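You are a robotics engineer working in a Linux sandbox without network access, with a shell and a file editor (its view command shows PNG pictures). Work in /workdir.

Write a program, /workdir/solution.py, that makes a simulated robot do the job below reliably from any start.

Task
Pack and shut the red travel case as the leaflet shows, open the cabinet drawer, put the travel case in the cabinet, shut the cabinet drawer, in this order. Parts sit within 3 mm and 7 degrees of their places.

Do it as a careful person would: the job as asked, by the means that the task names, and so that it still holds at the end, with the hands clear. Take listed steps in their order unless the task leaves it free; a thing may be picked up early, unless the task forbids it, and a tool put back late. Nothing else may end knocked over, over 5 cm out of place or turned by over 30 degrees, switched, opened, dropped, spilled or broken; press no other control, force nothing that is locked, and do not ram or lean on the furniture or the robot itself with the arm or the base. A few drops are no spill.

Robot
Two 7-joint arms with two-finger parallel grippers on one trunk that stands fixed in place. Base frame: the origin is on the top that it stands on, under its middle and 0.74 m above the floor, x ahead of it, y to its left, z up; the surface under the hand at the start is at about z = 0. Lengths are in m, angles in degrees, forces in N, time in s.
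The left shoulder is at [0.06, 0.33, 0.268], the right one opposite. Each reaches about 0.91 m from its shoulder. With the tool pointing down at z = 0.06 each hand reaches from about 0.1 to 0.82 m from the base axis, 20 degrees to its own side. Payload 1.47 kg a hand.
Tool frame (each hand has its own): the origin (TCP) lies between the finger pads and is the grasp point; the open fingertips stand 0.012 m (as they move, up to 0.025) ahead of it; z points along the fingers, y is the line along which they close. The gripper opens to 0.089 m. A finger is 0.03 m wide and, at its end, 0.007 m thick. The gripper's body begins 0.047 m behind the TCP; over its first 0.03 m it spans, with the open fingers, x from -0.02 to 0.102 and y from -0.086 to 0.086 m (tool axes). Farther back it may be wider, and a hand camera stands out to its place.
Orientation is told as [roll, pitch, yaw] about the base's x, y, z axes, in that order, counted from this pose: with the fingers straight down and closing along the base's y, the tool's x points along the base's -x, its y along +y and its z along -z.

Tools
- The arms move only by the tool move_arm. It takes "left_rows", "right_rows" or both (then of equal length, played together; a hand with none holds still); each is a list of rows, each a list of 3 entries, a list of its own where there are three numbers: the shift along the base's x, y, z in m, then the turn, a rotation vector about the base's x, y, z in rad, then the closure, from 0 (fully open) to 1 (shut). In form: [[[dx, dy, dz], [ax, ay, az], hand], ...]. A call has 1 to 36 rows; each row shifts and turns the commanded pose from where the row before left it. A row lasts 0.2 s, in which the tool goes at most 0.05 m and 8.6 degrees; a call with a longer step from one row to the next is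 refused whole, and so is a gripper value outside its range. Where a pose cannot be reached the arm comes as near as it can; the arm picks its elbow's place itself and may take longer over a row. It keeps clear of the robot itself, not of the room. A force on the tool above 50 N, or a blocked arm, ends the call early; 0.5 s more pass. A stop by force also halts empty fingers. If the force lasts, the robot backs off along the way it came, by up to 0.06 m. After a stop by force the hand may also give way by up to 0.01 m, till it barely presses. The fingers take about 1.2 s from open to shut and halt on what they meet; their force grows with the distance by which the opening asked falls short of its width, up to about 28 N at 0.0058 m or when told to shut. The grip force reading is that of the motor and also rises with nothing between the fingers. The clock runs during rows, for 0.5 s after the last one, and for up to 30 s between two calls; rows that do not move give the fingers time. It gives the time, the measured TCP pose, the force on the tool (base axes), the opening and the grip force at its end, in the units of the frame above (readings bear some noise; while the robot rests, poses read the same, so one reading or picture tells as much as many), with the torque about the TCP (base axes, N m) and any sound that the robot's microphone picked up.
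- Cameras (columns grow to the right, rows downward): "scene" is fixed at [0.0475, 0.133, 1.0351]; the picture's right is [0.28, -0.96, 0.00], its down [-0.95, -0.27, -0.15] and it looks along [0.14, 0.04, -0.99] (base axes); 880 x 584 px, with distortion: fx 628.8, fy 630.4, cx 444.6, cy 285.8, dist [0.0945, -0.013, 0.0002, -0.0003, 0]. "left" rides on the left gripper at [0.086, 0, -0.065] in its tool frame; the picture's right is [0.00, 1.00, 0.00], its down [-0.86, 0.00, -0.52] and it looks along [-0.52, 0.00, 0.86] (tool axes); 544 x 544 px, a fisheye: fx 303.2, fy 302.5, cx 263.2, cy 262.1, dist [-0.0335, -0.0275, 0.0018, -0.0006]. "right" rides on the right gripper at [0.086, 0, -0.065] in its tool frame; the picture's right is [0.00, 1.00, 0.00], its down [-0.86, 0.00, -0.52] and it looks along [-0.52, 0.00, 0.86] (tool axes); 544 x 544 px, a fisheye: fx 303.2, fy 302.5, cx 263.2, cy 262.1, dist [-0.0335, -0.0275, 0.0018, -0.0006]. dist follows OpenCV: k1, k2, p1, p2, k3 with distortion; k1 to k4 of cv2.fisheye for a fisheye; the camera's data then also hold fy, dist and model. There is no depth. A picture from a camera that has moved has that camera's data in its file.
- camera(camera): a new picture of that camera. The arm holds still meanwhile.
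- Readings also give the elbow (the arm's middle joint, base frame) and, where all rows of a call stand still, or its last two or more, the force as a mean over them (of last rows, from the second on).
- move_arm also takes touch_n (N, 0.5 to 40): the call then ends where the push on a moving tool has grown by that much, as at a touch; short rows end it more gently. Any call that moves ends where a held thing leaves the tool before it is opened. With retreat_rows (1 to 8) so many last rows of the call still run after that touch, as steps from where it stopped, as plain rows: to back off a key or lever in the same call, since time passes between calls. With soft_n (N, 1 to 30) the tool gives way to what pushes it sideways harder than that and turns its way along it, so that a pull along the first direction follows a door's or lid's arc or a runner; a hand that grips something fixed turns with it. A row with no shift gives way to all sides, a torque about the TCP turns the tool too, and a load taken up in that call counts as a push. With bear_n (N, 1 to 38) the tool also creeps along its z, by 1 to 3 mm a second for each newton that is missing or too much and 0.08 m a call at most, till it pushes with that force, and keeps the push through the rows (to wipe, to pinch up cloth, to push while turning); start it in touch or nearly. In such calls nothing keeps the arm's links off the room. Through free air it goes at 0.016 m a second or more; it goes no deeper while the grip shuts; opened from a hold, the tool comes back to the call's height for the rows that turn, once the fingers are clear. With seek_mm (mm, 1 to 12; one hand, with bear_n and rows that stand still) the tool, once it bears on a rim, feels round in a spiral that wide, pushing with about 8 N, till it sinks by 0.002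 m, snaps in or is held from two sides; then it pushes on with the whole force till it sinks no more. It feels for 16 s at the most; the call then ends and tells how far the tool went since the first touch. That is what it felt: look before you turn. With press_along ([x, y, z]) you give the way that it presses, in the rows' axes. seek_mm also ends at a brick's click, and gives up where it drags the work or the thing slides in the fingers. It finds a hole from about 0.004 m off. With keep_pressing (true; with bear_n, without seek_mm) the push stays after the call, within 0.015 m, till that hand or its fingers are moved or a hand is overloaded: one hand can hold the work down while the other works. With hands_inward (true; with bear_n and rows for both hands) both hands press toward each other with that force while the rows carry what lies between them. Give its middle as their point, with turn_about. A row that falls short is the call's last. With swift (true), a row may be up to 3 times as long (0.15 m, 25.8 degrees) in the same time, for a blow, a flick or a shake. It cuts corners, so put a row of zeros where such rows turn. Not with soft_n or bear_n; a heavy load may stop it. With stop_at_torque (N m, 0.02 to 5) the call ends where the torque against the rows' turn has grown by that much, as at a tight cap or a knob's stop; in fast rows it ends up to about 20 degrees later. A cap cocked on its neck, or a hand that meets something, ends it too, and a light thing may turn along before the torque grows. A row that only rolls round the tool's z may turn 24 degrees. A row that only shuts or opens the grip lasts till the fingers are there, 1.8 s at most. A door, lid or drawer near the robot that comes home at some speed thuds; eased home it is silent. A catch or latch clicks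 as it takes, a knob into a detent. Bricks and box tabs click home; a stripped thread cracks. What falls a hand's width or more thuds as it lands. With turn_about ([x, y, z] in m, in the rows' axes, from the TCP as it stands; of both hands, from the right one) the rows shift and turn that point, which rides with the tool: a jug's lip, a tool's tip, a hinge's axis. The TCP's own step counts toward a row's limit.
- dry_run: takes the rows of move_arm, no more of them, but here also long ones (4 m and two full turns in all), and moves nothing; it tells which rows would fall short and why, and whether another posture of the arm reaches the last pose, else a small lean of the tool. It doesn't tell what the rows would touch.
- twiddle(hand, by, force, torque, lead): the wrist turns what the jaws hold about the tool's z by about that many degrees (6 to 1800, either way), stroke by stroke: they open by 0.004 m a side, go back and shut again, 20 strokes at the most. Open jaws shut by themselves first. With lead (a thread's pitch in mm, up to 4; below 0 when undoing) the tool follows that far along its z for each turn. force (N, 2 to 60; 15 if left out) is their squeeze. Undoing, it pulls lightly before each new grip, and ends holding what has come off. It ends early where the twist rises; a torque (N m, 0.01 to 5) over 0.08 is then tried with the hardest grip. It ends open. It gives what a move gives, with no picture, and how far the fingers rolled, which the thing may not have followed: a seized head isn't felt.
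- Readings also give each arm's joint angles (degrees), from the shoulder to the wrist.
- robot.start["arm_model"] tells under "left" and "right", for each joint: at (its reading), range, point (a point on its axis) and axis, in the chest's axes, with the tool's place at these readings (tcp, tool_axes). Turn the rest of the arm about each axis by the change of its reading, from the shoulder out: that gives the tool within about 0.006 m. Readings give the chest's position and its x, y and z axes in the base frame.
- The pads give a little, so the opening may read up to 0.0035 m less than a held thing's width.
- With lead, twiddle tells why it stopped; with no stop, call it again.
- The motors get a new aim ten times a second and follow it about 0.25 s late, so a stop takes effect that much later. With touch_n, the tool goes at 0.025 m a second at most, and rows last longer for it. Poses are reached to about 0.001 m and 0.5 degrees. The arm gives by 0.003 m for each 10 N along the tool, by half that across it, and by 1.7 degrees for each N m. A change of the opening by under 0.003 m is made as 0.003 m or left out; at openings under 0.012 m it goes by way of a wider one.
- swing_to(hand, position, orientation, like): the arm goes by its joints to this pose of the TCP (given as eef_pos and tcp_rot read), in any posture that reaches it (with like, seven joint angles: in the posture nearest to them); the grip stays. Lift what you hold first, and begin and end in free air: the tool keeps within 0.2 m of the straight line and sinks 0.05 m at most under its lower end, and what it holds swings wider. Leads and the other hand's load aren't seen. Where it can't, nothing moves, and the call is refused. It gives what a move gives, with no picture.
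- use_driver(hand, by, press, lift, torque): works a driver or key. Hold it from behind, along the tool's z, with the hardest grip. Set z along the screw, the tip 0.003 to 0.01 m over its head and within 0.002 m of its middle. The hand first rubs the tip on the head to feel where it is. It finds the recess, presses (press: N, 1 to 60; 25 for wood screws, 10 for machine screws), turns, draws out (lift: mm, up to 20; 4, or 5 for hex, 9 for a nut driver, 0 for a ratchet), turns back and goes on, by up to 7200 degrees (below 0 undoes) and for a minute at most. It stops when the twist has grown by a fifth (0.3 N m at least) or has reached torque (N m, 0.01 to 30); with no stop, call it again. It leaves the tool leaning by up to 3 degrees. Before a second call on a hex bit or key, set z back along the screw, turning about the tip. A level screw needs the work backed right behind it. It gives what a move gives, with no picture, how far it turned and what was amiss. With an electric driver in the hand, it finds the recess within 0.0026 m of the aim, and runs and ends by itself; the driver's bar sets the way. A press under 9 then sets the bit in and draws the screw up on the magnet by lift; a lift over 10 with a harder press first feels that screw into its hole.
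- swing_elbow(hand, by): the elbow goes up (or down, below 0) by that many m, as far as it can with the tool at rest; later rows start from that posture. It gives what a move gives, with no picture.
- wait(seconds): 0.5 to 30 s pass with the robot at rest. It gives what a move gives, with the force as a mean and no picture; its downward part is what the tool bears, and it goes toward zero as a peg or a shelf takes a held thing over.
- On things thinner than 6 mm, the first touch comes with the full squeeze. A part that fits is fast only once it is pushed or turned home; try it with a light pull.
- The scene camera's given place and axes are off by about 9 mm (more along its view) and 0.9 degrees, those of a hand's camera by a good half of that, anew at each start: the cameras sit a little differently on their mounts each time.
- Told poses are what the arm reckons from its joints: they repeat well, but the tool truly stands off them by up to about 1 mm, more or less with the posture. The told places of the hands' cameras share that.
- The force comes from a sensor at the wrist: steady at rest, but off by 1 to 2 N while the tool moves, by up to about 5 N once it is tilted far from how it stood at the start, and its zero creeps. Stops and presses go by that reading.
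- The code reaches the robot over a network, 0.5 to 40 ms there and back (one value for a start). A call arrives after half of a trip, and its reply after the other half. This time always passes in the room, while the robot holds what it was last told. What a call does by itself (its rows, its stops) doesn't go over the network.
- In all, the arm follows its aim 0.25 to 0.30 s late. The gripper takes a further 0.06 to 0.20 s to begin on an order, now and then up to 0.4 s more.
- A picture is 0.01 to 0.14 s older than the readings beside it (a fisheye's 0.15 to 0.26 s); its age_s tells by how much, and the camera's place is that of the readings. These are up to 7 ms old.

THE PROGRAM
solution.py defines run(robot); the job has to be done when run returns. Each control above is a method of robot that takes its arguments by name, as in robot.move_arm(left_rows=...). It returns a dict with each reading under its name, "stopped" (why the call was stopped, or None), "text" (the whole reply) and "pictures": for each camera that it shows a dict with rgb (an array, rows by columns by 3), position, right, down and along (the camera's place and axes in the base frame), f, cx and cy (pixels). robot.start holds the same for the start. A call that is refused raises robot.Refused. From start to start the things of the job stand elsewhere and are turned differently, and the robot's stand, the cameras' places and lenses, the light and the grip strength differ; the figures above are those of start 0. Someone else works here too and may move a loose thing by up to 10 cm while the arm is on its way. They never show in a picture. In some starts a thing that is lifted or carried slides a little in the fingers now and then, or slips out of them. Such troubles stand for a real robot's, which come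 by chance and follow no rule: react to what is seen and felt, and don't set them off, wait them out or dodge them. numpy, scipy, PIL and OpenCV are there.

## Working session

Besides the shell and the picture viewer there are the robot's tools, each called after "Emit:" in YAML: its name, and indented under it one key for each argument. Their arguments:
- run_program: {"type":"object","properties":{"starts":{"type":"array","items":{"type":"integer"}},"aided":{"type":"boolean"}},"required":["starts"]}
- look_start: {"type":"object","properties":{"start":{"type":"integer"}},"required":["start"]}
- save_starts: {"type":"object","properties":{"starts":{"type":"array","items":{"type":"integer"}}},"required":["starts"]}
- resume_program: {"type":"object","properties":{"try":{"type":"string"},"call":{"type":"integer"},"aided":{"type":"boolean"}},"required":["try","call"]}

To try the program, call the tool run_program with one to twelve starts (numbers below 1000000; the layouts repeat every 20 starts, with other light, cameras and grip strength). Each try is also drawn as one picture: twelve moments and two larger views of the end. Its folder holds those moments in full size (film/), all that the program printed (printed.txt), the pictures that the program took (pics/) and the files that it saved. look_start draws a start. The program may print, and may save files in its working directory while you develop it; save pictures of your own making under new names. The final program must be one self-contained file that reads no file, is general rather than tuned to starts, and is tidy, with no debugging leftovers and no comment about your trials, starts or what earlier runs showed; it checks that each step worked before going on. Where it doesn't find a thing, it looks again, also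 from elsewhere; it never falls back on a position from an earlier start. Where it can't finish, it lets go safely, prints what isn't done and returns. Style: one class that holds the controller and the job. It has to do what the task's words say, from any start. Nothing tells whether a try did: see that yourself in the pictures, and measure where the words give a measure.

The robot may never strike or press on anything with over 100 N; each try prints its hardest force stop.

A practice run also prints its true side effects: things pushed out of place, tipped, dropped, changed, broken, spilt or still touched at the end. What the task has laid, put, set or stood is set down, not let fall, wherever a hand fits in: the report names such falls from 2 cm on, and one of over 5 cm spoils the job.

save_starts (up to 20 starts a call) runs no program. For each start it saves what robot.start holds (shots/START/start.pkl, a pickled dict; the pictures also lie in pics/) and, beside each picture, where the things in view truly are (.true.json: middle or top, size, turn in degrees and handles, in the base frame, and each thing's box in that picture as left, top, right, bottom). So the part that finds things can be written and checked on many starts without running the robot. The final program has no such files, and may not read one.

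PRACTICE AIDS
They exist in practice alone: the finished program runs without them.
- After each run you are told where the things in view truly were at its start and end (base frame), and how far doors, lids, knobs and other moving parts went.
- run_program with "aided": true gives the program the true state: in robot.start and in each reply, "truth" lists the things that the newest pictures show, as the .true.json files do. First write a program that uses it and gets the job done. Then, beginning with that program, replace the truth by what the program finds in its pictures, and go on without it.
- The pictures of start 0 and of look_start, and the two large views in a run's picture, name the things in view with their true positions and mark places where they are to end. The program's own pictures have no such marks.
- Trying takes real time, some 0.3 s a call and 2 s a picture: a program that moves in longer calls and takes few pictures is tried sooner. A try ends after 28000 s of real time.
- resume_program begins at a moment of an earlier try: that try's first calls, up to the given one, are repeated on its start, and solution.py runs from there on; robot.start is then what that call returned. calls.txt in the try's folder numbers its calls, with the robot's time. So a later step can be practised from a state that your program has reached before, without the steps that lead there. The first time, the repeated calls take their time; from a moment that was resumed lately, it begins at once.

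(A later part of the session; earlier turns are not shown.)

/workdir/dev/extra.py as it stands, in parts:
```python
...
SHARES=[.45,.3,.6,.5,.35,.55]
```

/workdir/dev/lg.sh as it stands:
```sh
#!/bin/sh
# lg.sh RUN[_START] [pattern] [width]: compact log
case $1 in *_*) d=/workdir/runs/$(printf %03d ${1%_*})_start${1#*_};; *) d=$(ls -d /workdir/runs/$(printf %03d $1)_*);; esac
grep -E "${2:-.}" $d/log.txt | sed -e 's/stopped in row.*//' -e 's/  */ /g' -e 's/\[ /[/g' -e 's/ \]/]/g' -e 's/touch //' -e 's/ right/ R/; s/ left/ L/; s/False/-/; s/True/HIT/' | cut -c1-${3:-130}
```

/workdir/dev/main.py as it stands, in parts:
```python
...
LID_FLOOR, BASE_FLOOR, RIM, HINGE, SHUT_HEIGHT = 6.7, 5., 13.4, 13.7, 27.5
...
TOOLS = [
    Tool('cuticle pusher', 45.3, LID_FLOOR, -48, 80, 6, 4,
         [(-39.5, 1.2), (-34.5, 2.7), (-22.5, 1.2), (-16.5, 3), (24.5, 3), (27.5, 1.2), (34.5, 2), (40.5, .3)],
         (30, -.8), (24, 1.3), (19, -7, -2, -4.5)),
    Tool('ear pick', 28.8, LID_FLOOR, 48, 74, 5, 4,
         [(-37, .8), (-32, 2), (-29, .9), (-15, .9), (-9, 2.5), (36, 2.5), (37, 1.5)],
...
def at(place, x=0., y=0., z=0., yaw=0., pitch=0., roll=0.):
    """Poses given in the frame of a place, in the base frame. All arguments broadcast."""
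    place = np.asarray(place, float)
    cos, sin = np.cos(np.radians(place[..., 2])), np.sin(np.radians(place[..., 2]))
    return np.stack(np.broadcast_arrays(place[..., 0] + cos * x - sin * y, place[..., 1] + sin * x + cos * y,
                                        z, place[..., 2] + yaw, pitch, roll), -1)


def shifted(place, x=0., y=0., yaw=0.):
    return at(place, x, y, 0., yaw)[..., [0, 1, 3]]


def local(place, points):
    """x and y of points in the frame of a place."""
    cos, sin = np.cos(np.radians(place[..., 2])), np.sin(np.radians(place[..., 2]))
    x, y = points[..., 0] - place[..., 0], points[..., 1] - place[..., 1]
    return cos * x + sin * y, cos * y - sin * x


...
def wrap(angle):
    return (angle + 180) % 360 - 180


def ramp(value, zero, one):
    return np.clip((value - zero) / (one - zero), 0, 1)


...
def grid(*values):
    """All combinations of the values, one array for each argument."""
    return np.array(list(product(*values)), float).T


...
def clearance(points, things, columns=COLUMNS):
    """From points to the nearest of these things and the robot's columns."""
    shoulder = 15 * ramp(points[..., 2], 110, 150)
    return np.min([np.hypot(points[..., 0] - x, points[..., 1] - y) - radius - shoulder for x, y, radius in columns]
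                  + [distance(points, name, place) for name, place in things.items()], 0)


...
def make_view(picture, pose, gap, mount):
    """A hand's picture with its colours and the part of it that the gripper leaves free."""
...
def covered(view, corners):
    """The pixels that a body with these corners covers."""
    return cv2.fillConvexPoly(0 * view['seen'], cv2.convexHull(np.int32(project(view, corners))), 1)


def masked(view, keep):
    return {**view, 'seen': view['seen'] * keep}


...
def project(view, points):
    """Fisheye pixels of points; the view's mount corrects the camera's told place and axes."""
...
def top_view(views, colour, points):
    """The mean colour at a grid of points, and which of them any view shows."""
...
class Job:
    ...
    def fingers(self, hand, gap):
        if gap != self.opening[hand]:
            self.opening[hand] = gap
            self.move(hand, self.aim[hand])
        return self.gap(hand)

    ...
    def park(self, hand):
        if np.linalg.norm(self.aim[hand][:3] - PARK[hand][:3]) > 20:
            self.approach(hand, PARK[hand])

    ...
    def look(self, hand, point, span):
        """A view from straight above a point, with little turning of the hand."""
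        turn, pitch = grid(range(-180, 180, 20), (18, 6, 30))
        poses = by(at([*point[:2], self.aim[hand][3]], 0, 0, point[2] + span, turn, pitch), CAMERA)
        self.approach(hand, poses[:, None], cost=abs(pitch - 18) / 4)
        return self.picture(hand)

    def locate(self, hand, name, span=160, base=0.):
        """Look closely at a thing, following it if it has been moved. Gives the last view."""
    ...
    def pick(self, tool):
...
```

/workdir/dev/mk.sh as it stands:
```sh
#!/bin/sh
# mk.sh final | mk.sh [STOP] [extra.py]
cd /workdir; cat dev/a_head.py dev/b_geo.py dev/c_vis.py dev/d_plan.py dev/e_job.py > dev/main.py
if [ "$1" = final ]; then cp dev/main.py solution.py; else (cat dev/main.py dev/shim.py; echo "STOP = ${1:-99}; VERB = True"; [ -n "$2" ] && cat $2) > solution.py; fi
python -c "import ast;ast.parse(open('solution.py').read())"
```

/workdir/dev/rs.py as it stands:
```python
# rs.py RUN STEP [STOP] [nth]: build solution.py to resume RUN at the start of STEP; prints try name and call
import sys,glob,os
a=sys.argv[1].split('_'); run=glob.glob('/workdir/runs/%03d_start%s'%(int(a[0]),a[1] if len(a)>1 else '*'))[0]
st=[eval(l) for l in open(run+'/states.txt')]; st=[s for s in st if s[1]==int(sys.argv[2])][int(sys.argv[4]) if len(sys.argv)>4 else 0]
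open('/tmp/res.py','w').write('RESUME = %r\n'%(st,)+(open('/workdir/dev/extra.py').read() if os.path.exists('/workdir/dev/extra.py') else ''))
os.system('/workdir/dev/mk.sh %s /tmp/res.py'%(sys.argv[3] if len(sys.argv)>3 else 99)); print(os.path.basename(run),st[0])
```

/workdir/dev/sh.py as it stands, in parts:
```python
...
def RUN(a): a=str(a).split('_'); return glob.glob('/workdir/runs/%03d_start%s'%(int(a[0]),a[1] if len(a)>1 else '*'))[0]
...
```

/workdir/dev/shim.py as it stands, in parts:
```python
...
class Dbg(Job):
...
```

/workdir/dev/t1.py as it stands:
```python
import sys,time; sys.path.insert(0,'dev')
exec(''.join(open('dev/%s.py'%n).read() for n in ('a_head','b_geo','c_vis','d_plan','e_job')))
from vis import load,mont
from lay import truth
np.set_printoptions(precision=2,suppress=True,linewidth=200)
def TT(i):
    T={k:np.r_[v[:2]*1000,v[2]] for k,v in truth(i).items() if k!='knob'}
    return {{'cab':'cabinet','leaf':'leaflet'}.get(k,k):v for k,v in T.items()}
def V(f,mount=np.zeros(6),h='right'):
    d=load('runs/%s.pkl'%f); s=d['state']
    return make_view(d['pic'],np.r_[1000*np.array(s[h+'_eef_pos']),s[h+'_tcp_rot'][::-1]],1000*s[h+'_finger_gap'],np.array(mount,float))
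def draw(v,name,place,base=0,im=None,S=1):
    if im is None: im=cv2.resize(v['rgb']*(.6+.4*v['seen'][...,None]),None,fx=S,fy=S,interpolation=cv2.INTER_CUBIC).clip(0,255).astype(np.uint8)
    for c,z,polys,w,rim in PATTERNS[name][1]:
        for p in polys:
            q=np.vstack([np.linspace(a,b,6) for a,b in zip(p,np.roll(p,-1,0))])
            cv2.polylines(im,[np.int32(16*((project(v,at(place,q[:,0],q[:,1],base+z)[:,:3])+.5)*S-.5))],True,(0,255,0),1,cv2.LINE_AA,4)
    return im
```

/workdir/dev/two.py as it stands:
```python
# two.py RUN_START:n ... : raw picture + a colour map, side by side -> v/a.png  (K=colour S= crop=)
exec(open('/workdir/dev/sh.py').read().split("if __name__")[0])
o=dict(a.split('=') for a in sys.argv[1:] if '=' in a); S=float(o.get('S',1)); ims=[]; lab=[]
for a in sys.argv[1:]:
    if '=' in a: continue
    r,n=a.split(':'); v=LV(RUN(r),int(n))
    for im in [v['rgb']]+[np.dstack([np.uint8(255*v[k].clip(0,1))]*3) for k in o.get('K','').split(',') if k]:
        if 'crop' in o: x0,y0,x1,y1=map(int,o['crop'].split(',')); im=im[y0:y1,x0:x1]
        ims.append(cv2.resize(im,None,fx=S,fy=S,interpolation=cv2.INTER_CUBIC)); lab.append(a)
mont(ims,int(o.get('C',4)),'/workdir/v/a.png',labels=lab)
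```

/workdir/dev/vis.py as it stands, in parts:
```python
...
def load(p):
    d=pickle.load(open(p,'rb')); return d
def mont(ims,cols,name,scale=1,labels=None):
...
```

View /workdir/v/a.png

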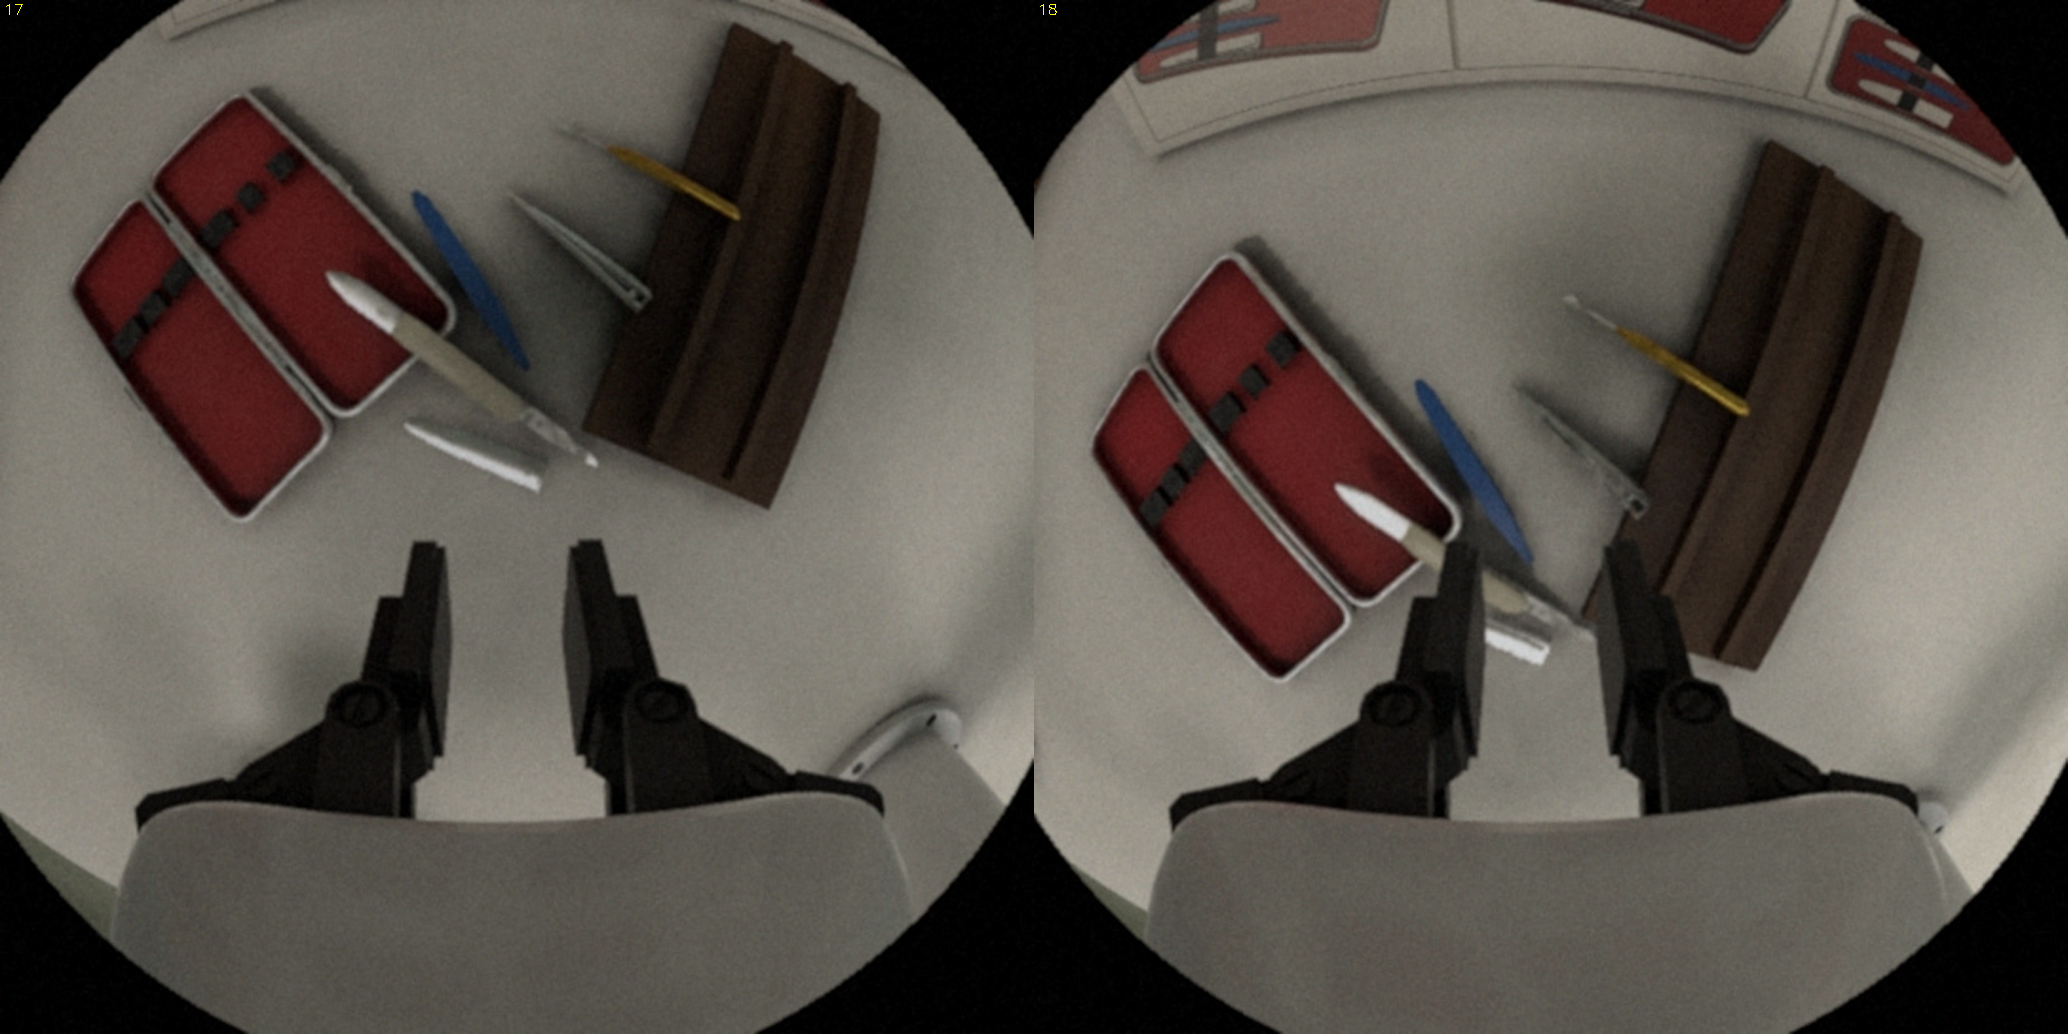

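```bash
cd /workdir && cat dev/sh.py | head -20; cat > /tmp/q.py <<'E'
exec(open('/workdir/dev/t1.py').read())
import pickle,glob
def LV(run,n):
    p,j,pose,gap,mount,things,T=pickle.load(open(glob.glob('runs/%s/v%03d.pkl'%(run,n))[0],'rb'))
    v=make_view({**p,'rgb':cv2.imdecode(j,1)},pose,gap,mount); v['things']=things; v['T']=T; return v
ims=[]
for run,n in (('052*',3),('052*',15),('052*',17),('052*',18)):
    v=LV(run,n); rgb=v['rgb']
    a=np.log(cv2.GaussianBlur(rgb.astype(np.float32),(0,0),1.2)+8); b=np.log(cv2.medianBlur(rgb,41).astype(np.float32)+8)
    d=np.abs(a-b).max(2)
    g=cv2.GaussianBlur(np.log(rgb.astype(np.float32)+8),(0,0),1.2); e=np.hypot(cv2.Sobel(g,-1,1,0),cv2.Sobel(g,-1,0,1)).max(2)/8
    ims.append(np.vstack([rgb[:400],np.uint8(np.dstack([255*ramp(d,.04,.2)]*3))[:400],np.uint8(np.dstack([255*ramp(e,.008,.04)]*3))[:400]]))
cv2.imwrite('v/a.png',np.hstack(ims)[...,::-1])
E
python /tmp/q.py
```

```text
# sh.py RUNDIR n n n ... [S=scale] [C=cols] [crop=x0,y0,x1,y1]: pictures of a run with their matches -> v/a.png
exec(open('/workdir/dev/t1.py').read())
import pickle,glob,os
def LV(run,n):
    p,jpg,pose,gap,mount,things,T=pickle.load(open('%s/v%03d.pkl'%(run,n),'rb')); p['rgb']=cv2.imdecode(jpg,1)
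    v=make_view(p,pose,gap,mount); v['things']=things; v['T']=T; v['pose']=pose; v['gap']=gap; return v
def RUN(a): a=str(a).split('_'); return glob.glob('/workdir/runs/%03d_start%s'%(int(a[0]),a[1] if len(a)>1 else '*'))[0]
if __name__=='__main__':
    run=RUN(sys.argv[1]); o=dict(a.split('=') for a in sys.argv[2:] if '=' in a); S=float(o.get('S',.8))
    marks=[eval(l) for l in open(run+'/marks.txt')] if os.path.exists(run+'/marks.txt') and 'raw' not in o else []
    ns=[int(a) for a in sys.argv[2:] if '=' not in a]; ims=[]
    for n in ns:
        v=LV(run,n); im=cv2.resize(v['rgb'],None,fx=S,fy=S,interpolation=cv2.INTER_CUBIC)
        for m in marks:
            if m[0]==n: draw(v,m[1],np.array(m[2]),m[3],im,S)
        if 'crop' in o: x0,y0,x1,y1=[int(S*int(k)) for k in o['crop'].split(',')]; im=im[y0:y1,x0:x1]
        ims.append(im)
    mont(ims,int(o.get('C',min(4,len(ims)))),'/workdir/v/a.png',labels=ns)
```

View /workdir/v/a.png

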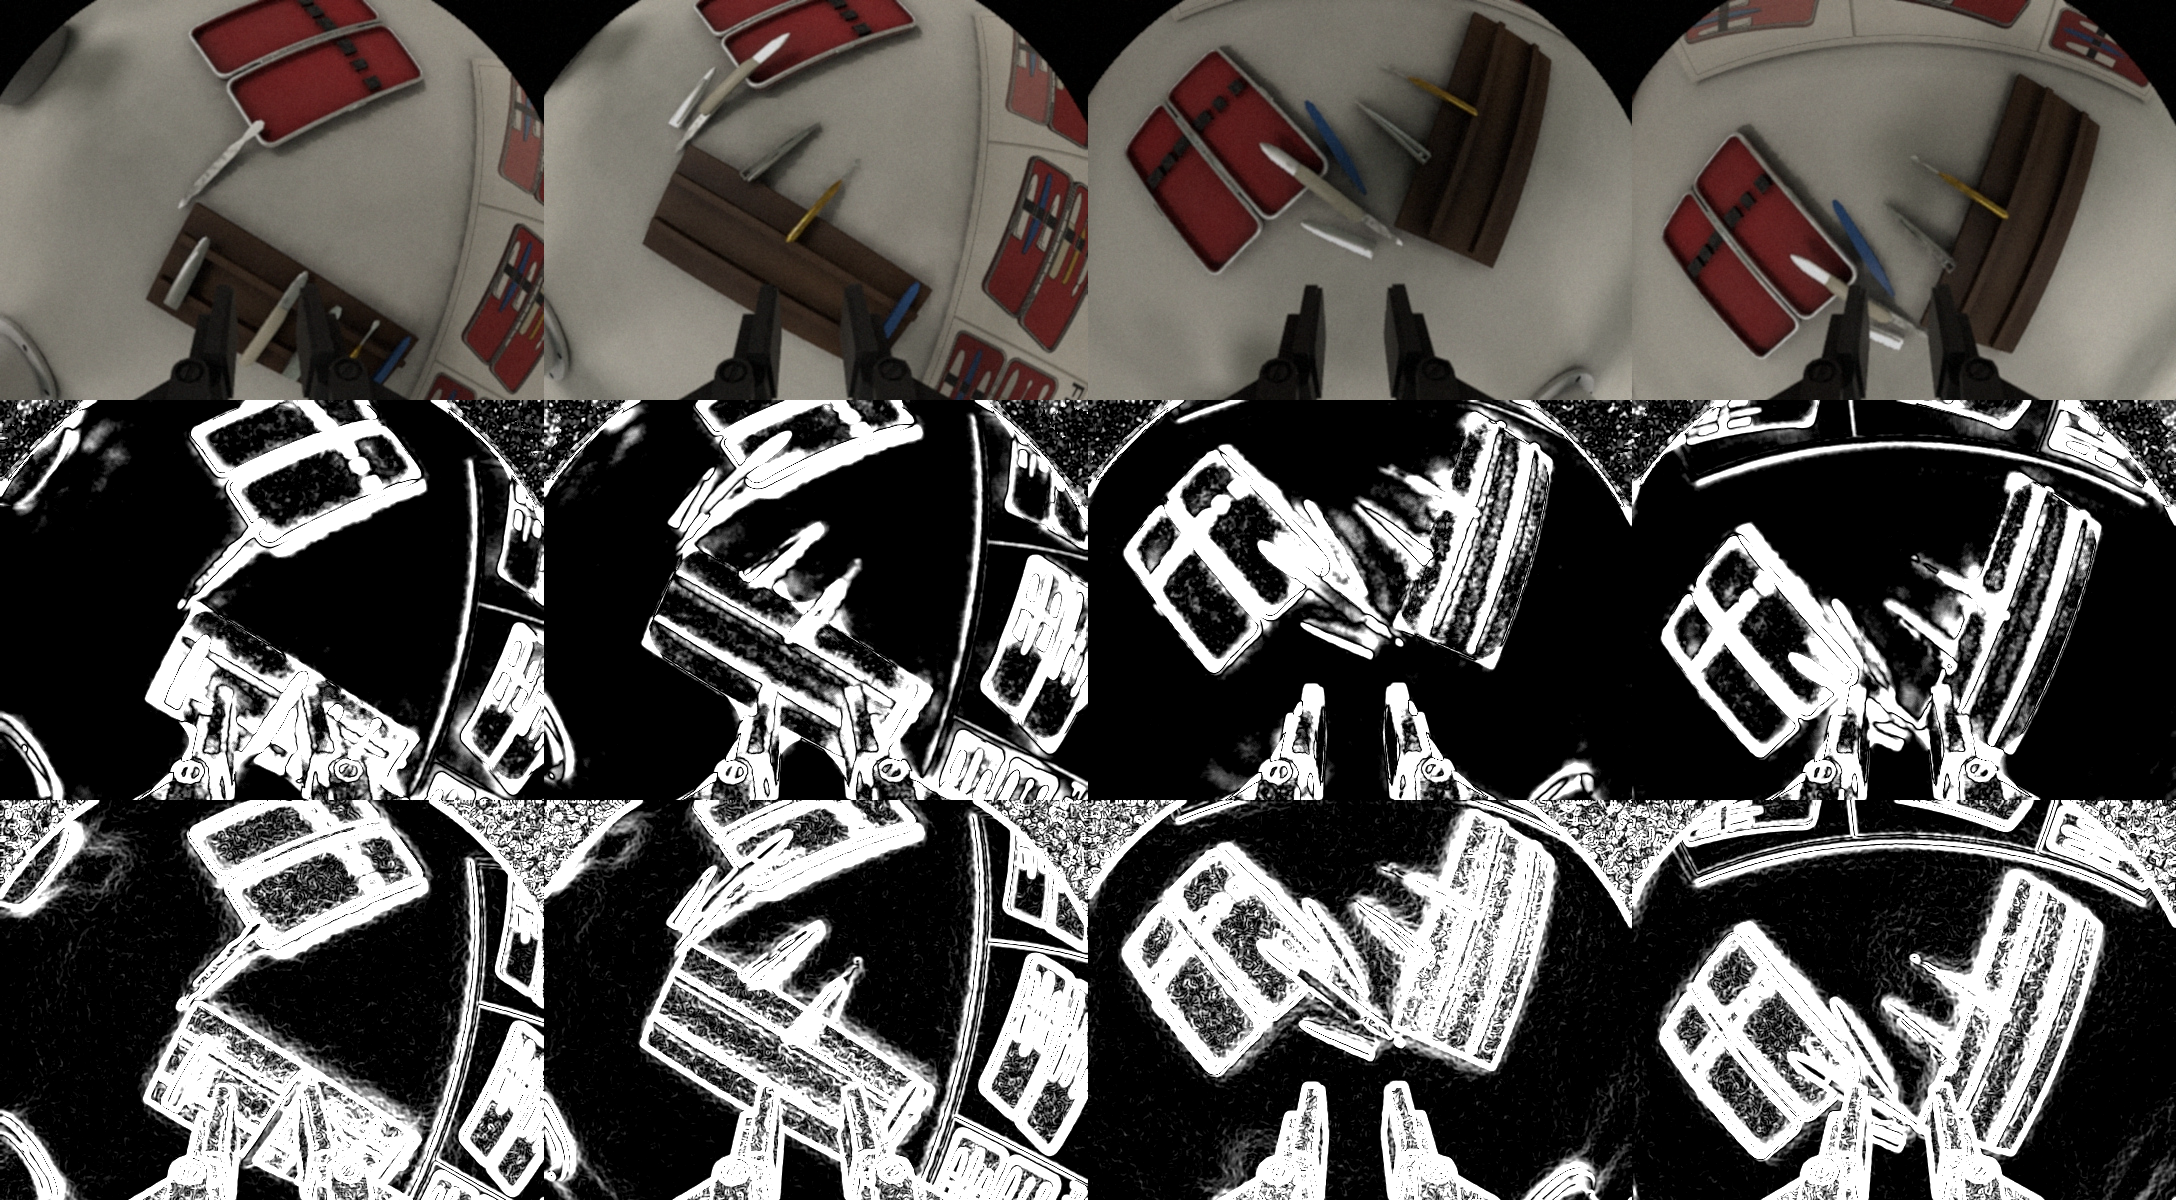

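```bash
cd /workdir && cat > dev/x_drop.py <<'E'
def tr(self, tool):
    for k, v in self.T.items():
        if k.endswith(tool.name): print('   TRUE', tool.name, v['centre'], v['yaw'], v.get('tilt'), v.get('foot_top_z'))
def drop(self, tool, share, roll=0, pitch=0, goal=None):
    self.park('left'); self.pick(tool)
    goal = at(self.things['case'], 68, -28.8, 64) if goal is None else at(self.things['case'], *goal)
    a = self.aim['right'].copy(); goal[3] = a[3] + wrap(goal[3] - a[3]); goal[4:] = pitch, roll
    rows = self.rows('right', [goal], 35, 8.3); k = int(share * len(rows))
    rows = [[r[0], r[1], 1.0 if i < k else .7] for i, r in enumerate(rows + [[[0, 0, 0], [0, 0, 0], 0]] * 3)]
    self.readings = self.robot.move_arm(right_rows=rows); self.aim['right'] = self.pose('right'); self.load['right'] = []; self.opening['right'] = 27
    return a + min(share + .2, 1) * (goal - a)
E
cat > dev/x_pics.py <<'E'
def pack(self, tool):
    i = TOOLS.index(tool)
    p = drop(self, tool, *SHARES[i])
    self.locate('right', 'rest', 230); self.locate('right', 'case'); self.fingers('right', 0)
    p = shifted(p[[0, 1, 3]], -30)
    for a in (0, 120, 240):
        self.look('right', [*shifted(p + [0, 0, a], 45)[:2], 0], 190)
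    tr(self, tool)
Dbg.pack = pack
E
(cat dev/x_drop.py dev/x_pics.py; echo "SHARES=[(.5,),(1,),(.55,),(.05,),(.6,0,0,(60,-110,64,20)),(.5,)]") > dev/extra.py; python dev/rs.py 41_3 5 11
```

```text
041_start3 109
```

Emit:
resume_program:
  try: "041_start3"
  call: 109
  aided: true

```text
start 3: the program ran to its end; ended at 361 s after 163 calls; force stops 0; side effects: none; picture: runs/053_start3/film.png
truly, at the start (base frame, m): travel case middle [0.315, 0.017, 0.007], turned 7.0 degrees; knurled cuticle pusher middle [0.314, -0.146, 0.02], turned -121.0 degrees; brass ear pick middle [0.396, -0.196, 0.02], turned -121.0 degrees; pocket nail file middle [0.341, -0.163, 0.02], turned -121.0 degrees; fingernail clipper middle [0.286, -0.129, 0.021], turned -121.0 degrees; slant tweezers middle [0.423, -0.213, 0.021], turned -121.0 degrees; toenail clipper middle [0.368, -0.179, 0.022], turned -121.0 degrees; cabinet drawer middle [0.47, 0.379, 0.034], slid to 0.0 (shut 0.0, open 0.135); tool rest middle [0.355, -0.171, 0.009], turned -121.0 degrees; manicure leaflet middle [0.603, -0.066, 0.133], turned -94.0 degrees; toenail clipper elastic middle [0.296, -0.001, 0.008], slid to -0.0 (shut 0.0, open 0.004); slant tweezers elastic middle [0.294, 0.016, 0.007], slid to -0.0 (shut 0.0, open 0.004); fingernail clipper elastic middle [0.292, 0.031, 0.007], slid to -0.0 (shut 0.0, open 0.004); pocket nail file elastic middle [0.289, 0.056, 0.009], slid to -0.0 (shut 0.0, open 0.004); travel case lid middle [0.309, 0.075, 0.004], turned to 180.0 degrees (shut 0.0, open 180.0); brass ear pick elastic middle [0.287, 0.072, 0.009], slid to -0.0 (shut 0.0, open 0.004)
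truly, at the end (base frame, m): travel case middle [0.2, 0.149, 0.007], turned -109.0 degrees; knurled cuticle pusher middle [0.249, -0.03, 0.002], turned -93.0 degrees; brass ear pick middle [0.187, 0.131, 0.007], turned -119.0 degrees; pocket nail file middle [0.277, -0.022, 0.002], turned -109.0 degrees; fingernail clipper middle [0.271, -0.104, 0.001], turned -115.0 degrees; slant tweezers middle [0.425, -0.213, 0.021], turned -121.0 degrees; toenail clipper middle [0.202, 0.043, 0.004], turned -101.0 degrees; cabinet drawer middle [0.47, 0.379, 0.034], slid to 0.0 (shut 0.0, open 0.135); toenail clipper elastic middle [0.193, 0.175, 0.008], slid to -0.0 (shut 0.0, open 0.004); slant tweezers elastic middle [0.208, 0.169, 0.007], slid to -0.0 (shut 0.0, open 0.004); fingernail clipper elastic middle [0.224, 0.164, 0.007], slid to -0.0 (shut 0.0, open 0.004); pocket nail file elastic middle [0.247, 0.156, 0.009], slid to -0.0 (shut 0.0, open 0.004); travel case lid middle [0.255, 0.13, 0.004], turned to 180.0 degrees (shut 0.0, open 180.0); brass ear pick elastic middle [0.262, 0.15, 0.009], slid to -0.0 (shut 0.0, open 0.004); knurled cuticle pusher elastic middle [0.278, 0.145, 0.009], slid to -0.0 (shut 0.0, open 0.004); tool rest middle [0.356, -0.172, 0.009], turned -121.0 degrees
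truly, parts that move: cabinet drawer slides from 0 (shut) to 135 (open) mm: 0 at the start, 0 to 0 on the way, 0 at the end; toenail clipper elastic slides from 0 (shut) to 4 (open) mm: -0 at the start, -0 to -0 on the way, -0 at the end; slant tweezers elastic slides from 0 (shut) to 4 (open) mm: -0 at the start, -0 to -0 on the way, -0 at the end; fingernail clipper elastic slides from 0 (shut) to 4 (open) mm: -0 at the start, -0 to -0 on the way, -0 at the end; pocket nail file elastic slides from 0 (shut) to 4 (open) mm: -0 at the start, -0 to -0 on the way, -0 at the end; travel case lid turns from 0 (shut) to 180 (open) degrees: 180 at the start, 180 to 181 on the way, 180 at the end; brass ear pick elastic slides from 0 (shut) to 4 (open) mm: -0 at the start, -0 to -0 on the way, -0 at the end; knurled cuticle pusher elastic slides from 0 (shut) to 4 (open) mm: -0 at the start, -0 to -0 on the way, -0 at the end
pack the toenail clipper: the right arm finds no way there
pack the toenail clipper: the right arm finds no way there
pack the toenail clipper: the right arm finds no way there
pack the toenail clipper: the right arm finds no way there
Not done: pack the toenail clipper, pack the tweezers
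```

```bash
cd /workdir && dev/lg.sh 53 'TRUE|pic|^[a-z]' 150 | cut -c1-70 | awk '/TRUE/{print p; print} {p=$0}'; (cat dev/x_drop.py dev/x_pics.py; echo "SHARES=[(.3,),(.6,0,0,(40,-120,64,30)),(.45,),(.7,0,0,(140,-60,64,50)),(1,0,0,(50,-25,64,20)),(.1,)]") > dev/extra.py; python dev/rs.py 41_2 5 11
```

```text
 pic 6 R [178.2 12.9 102.4 -109.3 18.3 0.1] j [79 -16 -11 164 -11 13 8
 TRUE cuticle pusher [0.249, -0.03, 0.002] -93.0 180 [0.0, 0.004]
 pic 12 R [179.1 87.3 101.8 -69.2 17.9 0.] j [92 -1 -19 146 27 23 -63]
 TRUE ear pick [0.187, 0.131, 0.007] -119.0 0 [0.005, 0.009]
 pic 18 R [218.8 17.8 102.5 -69.9 18.2 0.2] j [99 -13 -39 155 14 22 -6
 TRUE nail file [0.277, -0.022, 0.002] -109.0 180 [0.0, 0.004]
 pic 24 R [277.7 -78.6 102. -49.7 18.1 -0.2] j [59 -14 -19 155 21 40 -
 TRUE fingernail clipper [0.271, -0.104, 0.001] -115.0 174 [-0.005, 0.
041_start2 132
```

Emit:
resume_program:
  try: "041_start2"
  call: 132
  aided: true

```text
start 2: the program ran to its end; ended at 436 s after 223 calls; force stops 0; side effects: none; picture: runs/054_start2/film.png
truly, at the start (base frame, m): travel case middle [0.295, 0.043, 0.007], turned 86.0 degrees; knurled cuticle pusher middle [0.264, -0.227, 0.02], turned -81.0 degrees; brass ear pick middle [0.359, -0.212, 0.02], turned -81.0 degrees; pocket nail file middle [0.296, -0.222, 0.02], turned -81.0 degrees; fingernail clipper middle [0.233, -0.232, 0.021], turned -81.0 degrees; slant tweezers middle [0.391, -0.206, 0.021], turned -81.0 degrees; toenail clipper middle [0.327, -0.217, 0.022], turned -81.0 degrees; cabinet drawer middle [0.37, 0.321, 0.034], slid to 0.0 (shut 0.0, open 0.135); one drawer cabinet middle [0.396, 0.309, 0.046], turned -115.0 degrees; manicure leaflet middle [0.611, -0.136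, 0.133], turned -90.0 degrees; toenail clipper elastic middle [0.309, 0.02, 0.008], slid to -0.0 (shut 0.0, open 0.004); slant tweezers elastic middle [0.292, 0.021, 0.007], slid to -0.0 (shut 0.0, open 0.004); fingernail clipper elastic middle [0.276, 0.022, 0.007], slid to -0.0 (shut 0.0, open 0.004); tool rest middle [0.312, -0.219, 0.009], turned -81.0 degrees; pocket nail file elastic middle [0.252, 0.024, 0.009], slid to -0.0 (shut 0.0, open 0.004); brass ear pick elastic middle [0.236, 0.025, 0.009], slid to -0.0 (shut 0.0, open 0.004)
truly, at the end (base frame, m): travel case middle [0.311, 0.02, 0.007], turned -142.0 degrees; knurled cuticle pusher middle [0.3, -0.148, 0.002], turned -89.0 degrees; brass ear pick middle [0.291, -0.003, 0.007], turned -116.0 degrees; pocket nail file middle [0.328, -0.108, 0.01], turned -46.0 degrees; fingernail clipper middle [0.213, -0.097, 0.003], turned -140.0 degrees; slant tweezers middle [0.383, -0.141, 0.008], turned -113.0 degrees; toenail clipper middle [0.28, 0.017, 0.006], turned -139.0 degrees; cabinet drawer middle [0.37, 0.321, 0.034], slid to 0.0 (shut 0.0, open 0.135); travel case lid middle [0.346, -0.025, 0.004], turned to 180.0 degrees (shut 0.0, open 180.0); brass ear pick elastic middle [0.364, -0.012, 0.009], slid to -0.0 (shut 0.0, open 0.004); pocket nail file elastic middle [0.353, 0.001, 0.009], slid to -0.0 (shut 0.0, open 0.004); knurled cuticle pusher elastic middle [0.374, -0.025, 0.009], slid to -0.0 (shut 0.0, open 0.004); fingernail clipper elastic middle [0.338, 0.02, 0.007], slid to -0.0 (shut 0.0, open 0.004); slant tweezers elastic middle [0.328, 0.033, 0.007], slid to -0.0 (shut 0.0, open 0.004); toenail clipper elastic middle [0.318, 0.046, 0.008], slid to -0.0 (shut 0.0, open 0.004);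 tool rest middle [0.352, -0.219, 0.009], turned -60.0 degrees
truly, parts that move: cabinet drawer slides from 0 (shut) to 135 (open) mm: 0 at the start, 0 to 0 on the way, 0 at the end; toenail clipper elastic slides from 0 (shut) to 4 (open) mm: -0 at the start, -0 to -0 on the way, -0 at the end; slant tweezers elastic slides from 0 (shut) to 4 (open) mm: -0 at the start, -0 to -0 on the way, -0 at the end; fingernail clipper elastic slides from 0 (shut) to 4 (open) mm: -0 at the start, -0 to -0 on the way, -0 at the end; pocket nail file elastic slides from 0 (shut) to 4 (open) mm: -0 at the start, -0 to -0 on the way, -0 at the end; brass ear pick elastic slides from 0 (shut) to 4 (open) mm: -0 at the start, -0 to -0 on the way, -0 at the end; knurled cuticle pusher elastic slides from 0 (shut) to 4 (open) mm: -0 at the start, -0 to -0 on the way, -0 at the end; travel case lid turns from 0 (shut) to 180 (open) degrees: 180 at the start, 180 to 181 on the way, 180 at the end
Done.
```

```bash
cd /workdir && dev/lg.sh 54 'TRUE|pic|^[a-z]' 150 | cut -c1-90 | awk '/TRUE/{print substr(p,1,8) $0} {p=$0}'; python dev/sh.py 53 17 24 S=1.5 raw=1; cp v/a.png v/b.png;  python dev/two.py 53:17 53:22 54:34 54:35 C=2 S=1.5 2>&1 | tail -1
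```

```text
 pic 6 R TRUE cuticle pusher [0.3, -0.148, 0.002] -89.0 0 [0.0, 0.004]
 pic 12  TRUE ear pick [0.284, -0.001, 0.007] -106.0 0 [0.005, 0.009]
 pic 18  TRUE nail file [0.328, -0.108, 0.01] -46.0 12 [0.0, 0.02]
 pic 24  TRUE fingernail clipper [0.213, -0.097, 0.003] -140.0 0 [0.0, 0.007]
 pic 30  TRUE toenail clipper [0.28, 0.017, 0.006] -139.0 175 [-0.001, 0.012]
 pic 36  TRUE tweezers [0.383, -0.141, 0.008] -113.0 12 [0.0, 0.016]
```

View /workdir/v/a.png

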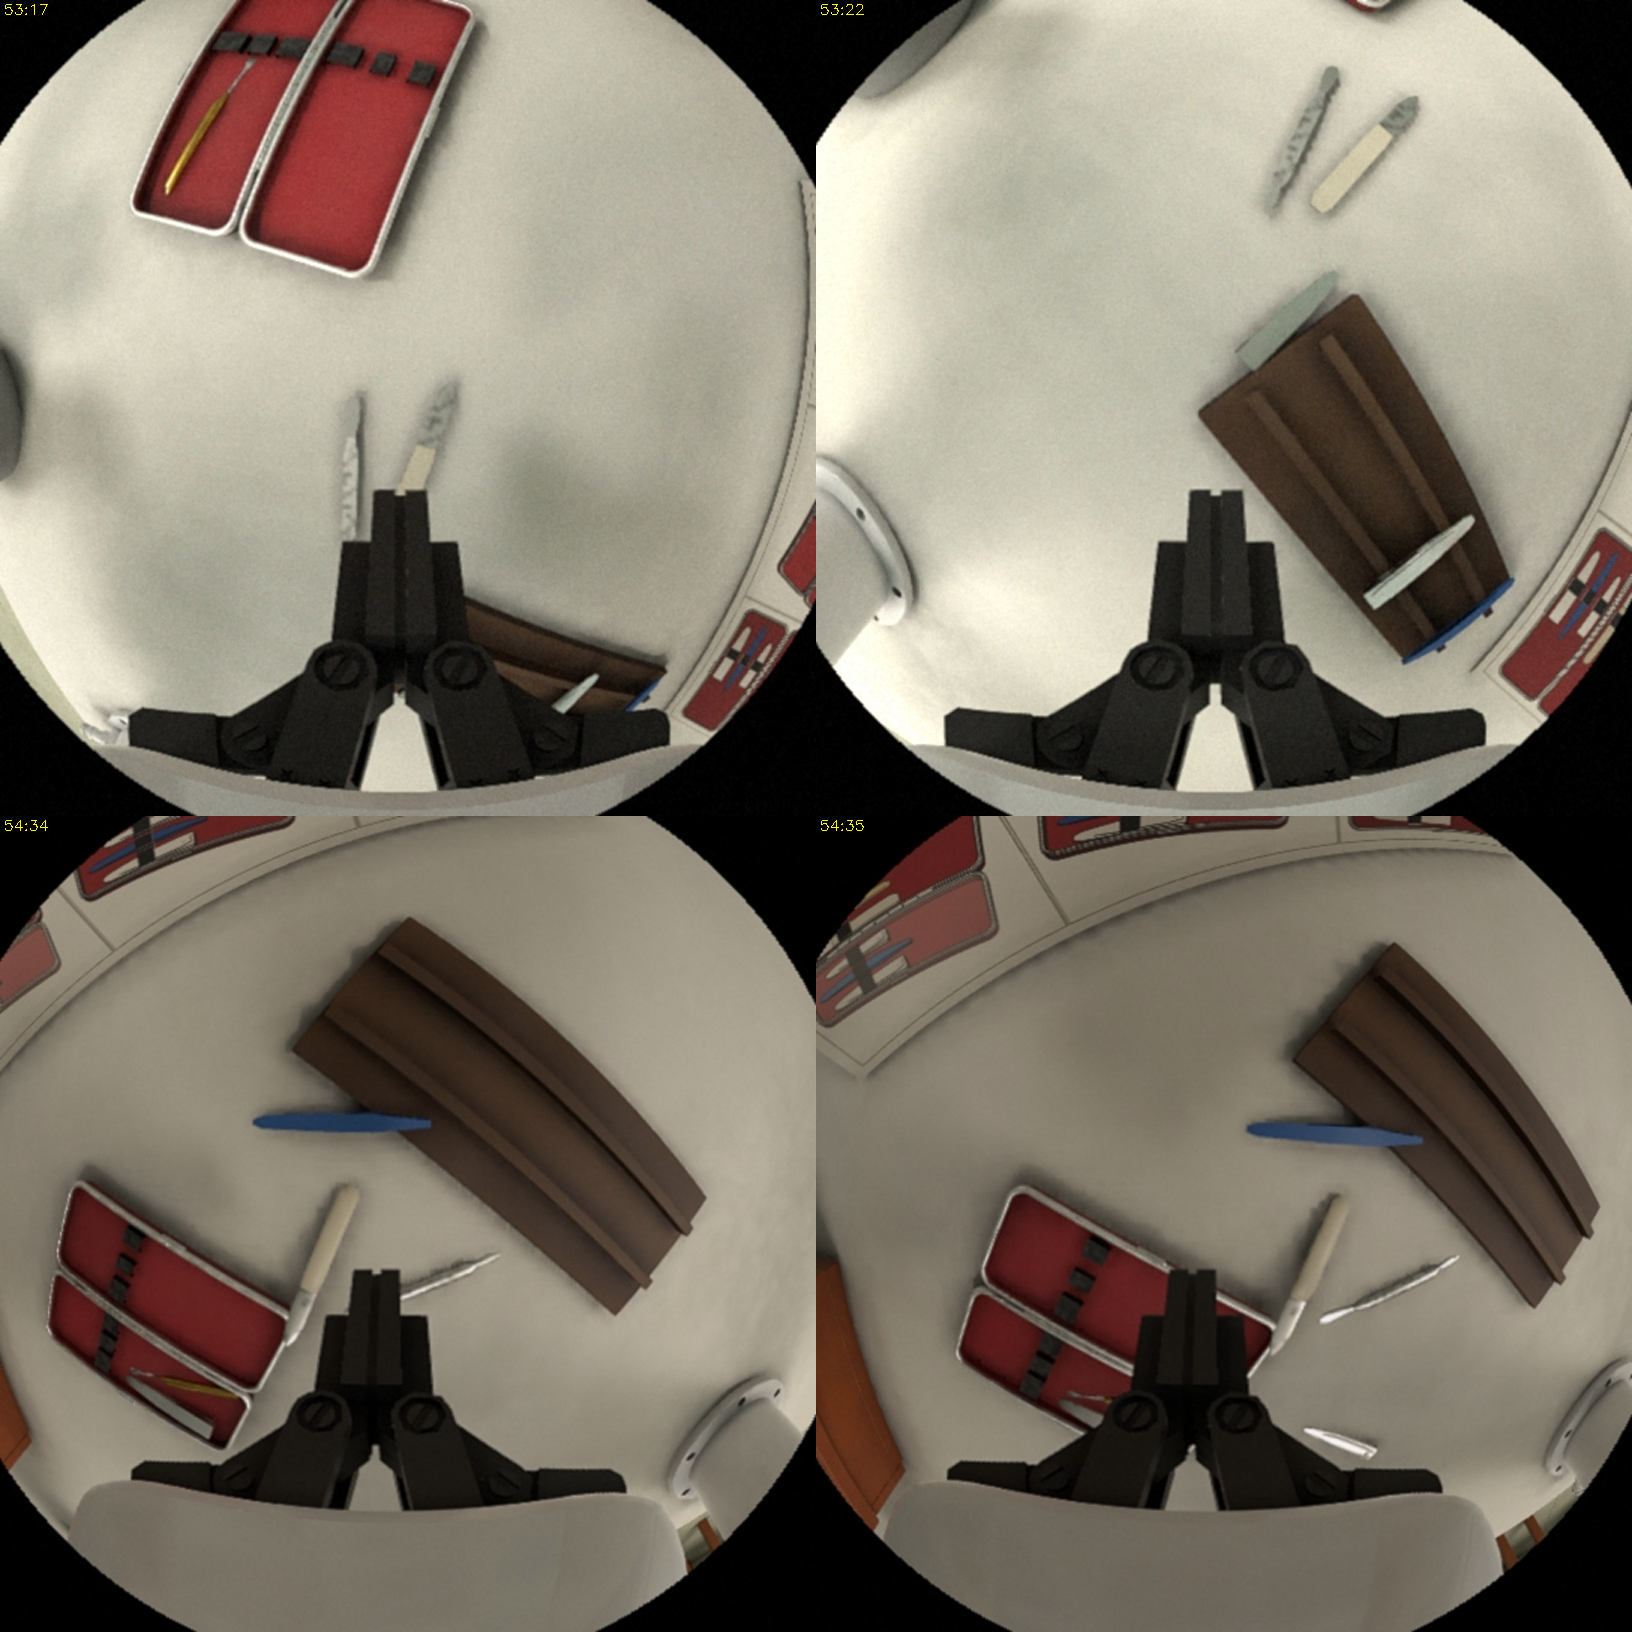

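```bash
cd /workdir && cat > dev/stray.py <<'E'
def box(place, x0, x1, y0, y1, low, high):
    """Points on the top and the bottom of a box."""
    return at(place, *grid(np.linspace(x0, x1, 7), np.linspace(y0, y1, 7), (low, high)))[:, :3]


def oddities(view, case, rest, known):
    """A view in which 'light' is whatever belongs neither to the table, the case or the rest, nor
    to the known boxes. On the bare table, steel shows only by its edges."""
    board, inner = (covered(view, box(rest, -x, x, -60 - x, 60 + x, 0, 6)) for x in (43, 38))
    shell = covered(view, box(case, -72, 72, -60, 60, 0, RIM))
    lining = sum(covered(view, box(case, -66, 66, 4.5 * side, 53 * side, RIM, RIM)) for side in (1, -1))
    table = view['seen'] * (1 - board) * (1 - shell)
    free = 1 - np.max([covered(view, corners) for corners in known], 0)
    smooth = cv2.GaussianBlur(np.log(view['rgb'] + 8.), (0, 0), 1.2)
    slope = np.hypot(*np.gradient(smooth, axis=(0, 1))).max(2)
    grain = np.median(slope[table > 0])
    edges = np.float32(table * free * ramp(slope, 2 * grain + .004, 3 * grain + .015))
    disc = partial(cv2.getStructuringElement, cv2.MORPH_ELLIPSE)
    filled = cv2.erode(cv2.dilate(edges, disc((15, 15))), disc((19, 19)))
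    light = table * filled + inner * view['light'] + lining * (1 - view['red'])
    return {**masked(view, free * np.minimum(table + inner + lining, 1)), 'light': light}


def find_stray(views, tool, centre, reach, things):
    """The best fit of a tool to what the views show as odd, as (x, y, yaw, z, slope), and its score."""
    across, heights = np.arange(-reach - 45, reach + 46), np.arange(0, 33, 2)
    points = np.stack(np.meshgrid(centre[0] + across, centre[1] + across, heights, indexing='ij'), -1)
    evidence = 0
    for view in views:
        odd, seen = top_view([view], 'light', points.reshape(len(across), -1, 3))
        evidence += (2 * odd - seen).reshape(points.shape[:3]) / len(views)
    evidence[clearance(points, things) < 18] = -1
    x = np.linspace(-.47, .47, 16) * tool.length
    half, ends = np.interp(x, *np.array(tool.profile).T), tool.length / 2 + np.array([4, 8])
    inside = np.r_[x, x], np.r_[half, -half] / 2
    outside = np.r_[x, x, ends, ends, -ends, -ends], np.r_[half + 3, -half - 3, np.zeros(8)]

    def mean_evidence(lies, x, y):
        x, slope = x[:, None], np.radians(lies[:, 4])
        samples = at(lies, x * np.cos(slope), y[:, None], lies[:, 3] + x * np.sin(slope))[..., :3]
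        return map_coordinates(evidence, ((samples - points[0, 0, 0]) / [1, 1, 2]).T, order=1, mode='nearest')

    chance = np.random.default_rng(0)
    odds = np.maximum(evidence.ravel(), 1e-3) ** 2
    x, y, z = chance.choice(points.reshape(-1, 3), 30000, p=odds / odds.sum()).T
    lies = np.c_[x, y, chance.uniform(-180, 180, len(x)), z, chance.normal(0, 5, len(x))]
    for spread in np.geomspace(2, .15, 10):
        lies[:, 3] = np.maximum(lies[:, 3], 2 + abs(np.sin(np.radians(lies[:, 4]))) * tool.length / 2)
        scores = mean_evidence(lies, *inside).mean(1) - np.maximum(mean_evidence(lies, *outside), 0).mean(1)
        best = lies[np.argsort(-scores)[:100]]
        lies = np.vstack([best, best.repeat(40, 0) + spread * chance.normal(0, (2, 2, 3, 2, 3), (4000, 5))])
    return best[0], scores.max()
E
cat > dev/t7.py <<'E'
exec(open('/workdir/dev/sh.py').read().split("if __name__")[0]); exec(open('dev/stray.py').read())
cases=[(52,i,[3*i+2,3*i+3]) for i in range(6)]+[(53,i,[6*i+4,6*i+5,6*i+6]) for i in range(4)]+[(54,i,[6*i+4,6*i+5,6*i+6]) for i in range(6)]
ims=[]
for run,i,ns in cases:
    vs=[LV(RUN(run),n) for n in ns]; T=vs[-1]['T']; th=vs[-1]['things']; tool=TOOLS[i]
    g=lambda t:[v for k,v in T.items() if k.endswith(t.name)][0]
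    P=lambda v:np.r_[1000*np.array(v['centre'][:2]),v['yaw']]
    known=[box(th['case'],-28,-15.5,-54,54,5,12)]
    for t in TOOLS:
        if t is not tool:
            try: v=g(t); known.append(box(P(v),-t.length/2-3,t.length/2+3,-t.width/2-3,t.width/2+3,*(1000*np.array(v['foot_top_z']))))
            except IndexError: pass
    t0=time.time(); os_=[oddities(v,th['case'],th['rest'],known) for v in vs]
    tv=g(tool); c=P(tv)+[25,-20,0]
    lie,s=find_stray(os_,tool,c,90,{k:v for k,v in th.items() if k in('leaflet','cabinet')})
    print(run,tool.name,'score %.2f'%s,'err',np.r_[local(P(tv),lie),wrap(lie[2]-tv['yaw']),lie[3]-1000*tv['centre'][2]].round(1),'slope %.0f'%lie[4],'tilt',tv['tilt'],'%.1fs'%(time.time()-t0))
    o=os_[0]; im=np.uint8(np.dstack([o['light']*o['seen']*255,o['light']*o['seen']*255,(1-o['seen'])*120])*.6+.4*o['rgb'])
    e=at(lie,np.array([-.5,.5])*tool.length,0,lie[3]+np.array([-.5,.5])*tool.length*np.sin(np.radians(lie[4])))[:,:3]
    a,b=np.int32(project(o,e)); cv2.line(im,tuple(a),tuple(b),(255,0,0)); ims.append(im[:420])
mont(ims,4,'v/a.png')
E
python dev/t7.py
```

```text
52 cuticle pusher score 0.79 err [-195.9   65.5 -152.2   29.5] slope -4 tilt 169 2.0s
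52 ear pick score 0.71 err [-124.    36.9 -150.3    9.4] slope 3 tilt 15 2.1s
52 nail file score 0.80 err [-149.9   85.1   38.7    0.5] slope 4 tilt 11 2.1s
52 fingernail clipper score 0.83 err [ 0.6  0.3  2.7 -0.9] slope 0 tilt 0 2.2s
52 toenail clipper score 0.95 err [-3.1  1.1  6.6  9.9] slope 33 tilt 85 2.2s
52 tweezers score 0.79 err [   0.8    2.2 -179.1    3.1] slope -6 tilt 0 2.2s
53 cuticle pusher score 0.56 err [-2.6  1.7  1.3  2.8] slope -4 tilt 180 2.4s
53 ear pick score 0.91 err [ 3.2  0.1  0.3 -3.2] slope 0 tilt 0 2.4s
53 nail file score 0.38 err [  0.7  -6.9 167.6  17.1] slope -25 tilt 180 2.6s
53 fingernail clipper score 0.18 err [-15.4 178.8 -70.4  18.9] slope 6 tilt 174 2.5s
54 cuticle pusher score 0.71 err [0.  0.7 0.3 1. ] slope 1 tilt 0 2.4s
54 ear pick score 0.77 err [ 0.8  0.6  1.5 -2.6] slope 2 tilt 0 1.6s
54 nail file score 0.59 err [  57.7  -29.9 -106.5   -8. ] slope 0 tilt 12 2.2s
54 fingernail clipper score 0.59 err [-5.2 -2.2 -8.3 14.1] slope 36 tilt 0 2.4s
54 toenail clipper score 0.89 err [ 1.5  0.7  1.6 -3.1] slope -2 tilt 175 2.4s
54 tweezers score 0.80 err [-119.8   80.3   22.9   10.1] slope -0 tilt 12 2.5s
```

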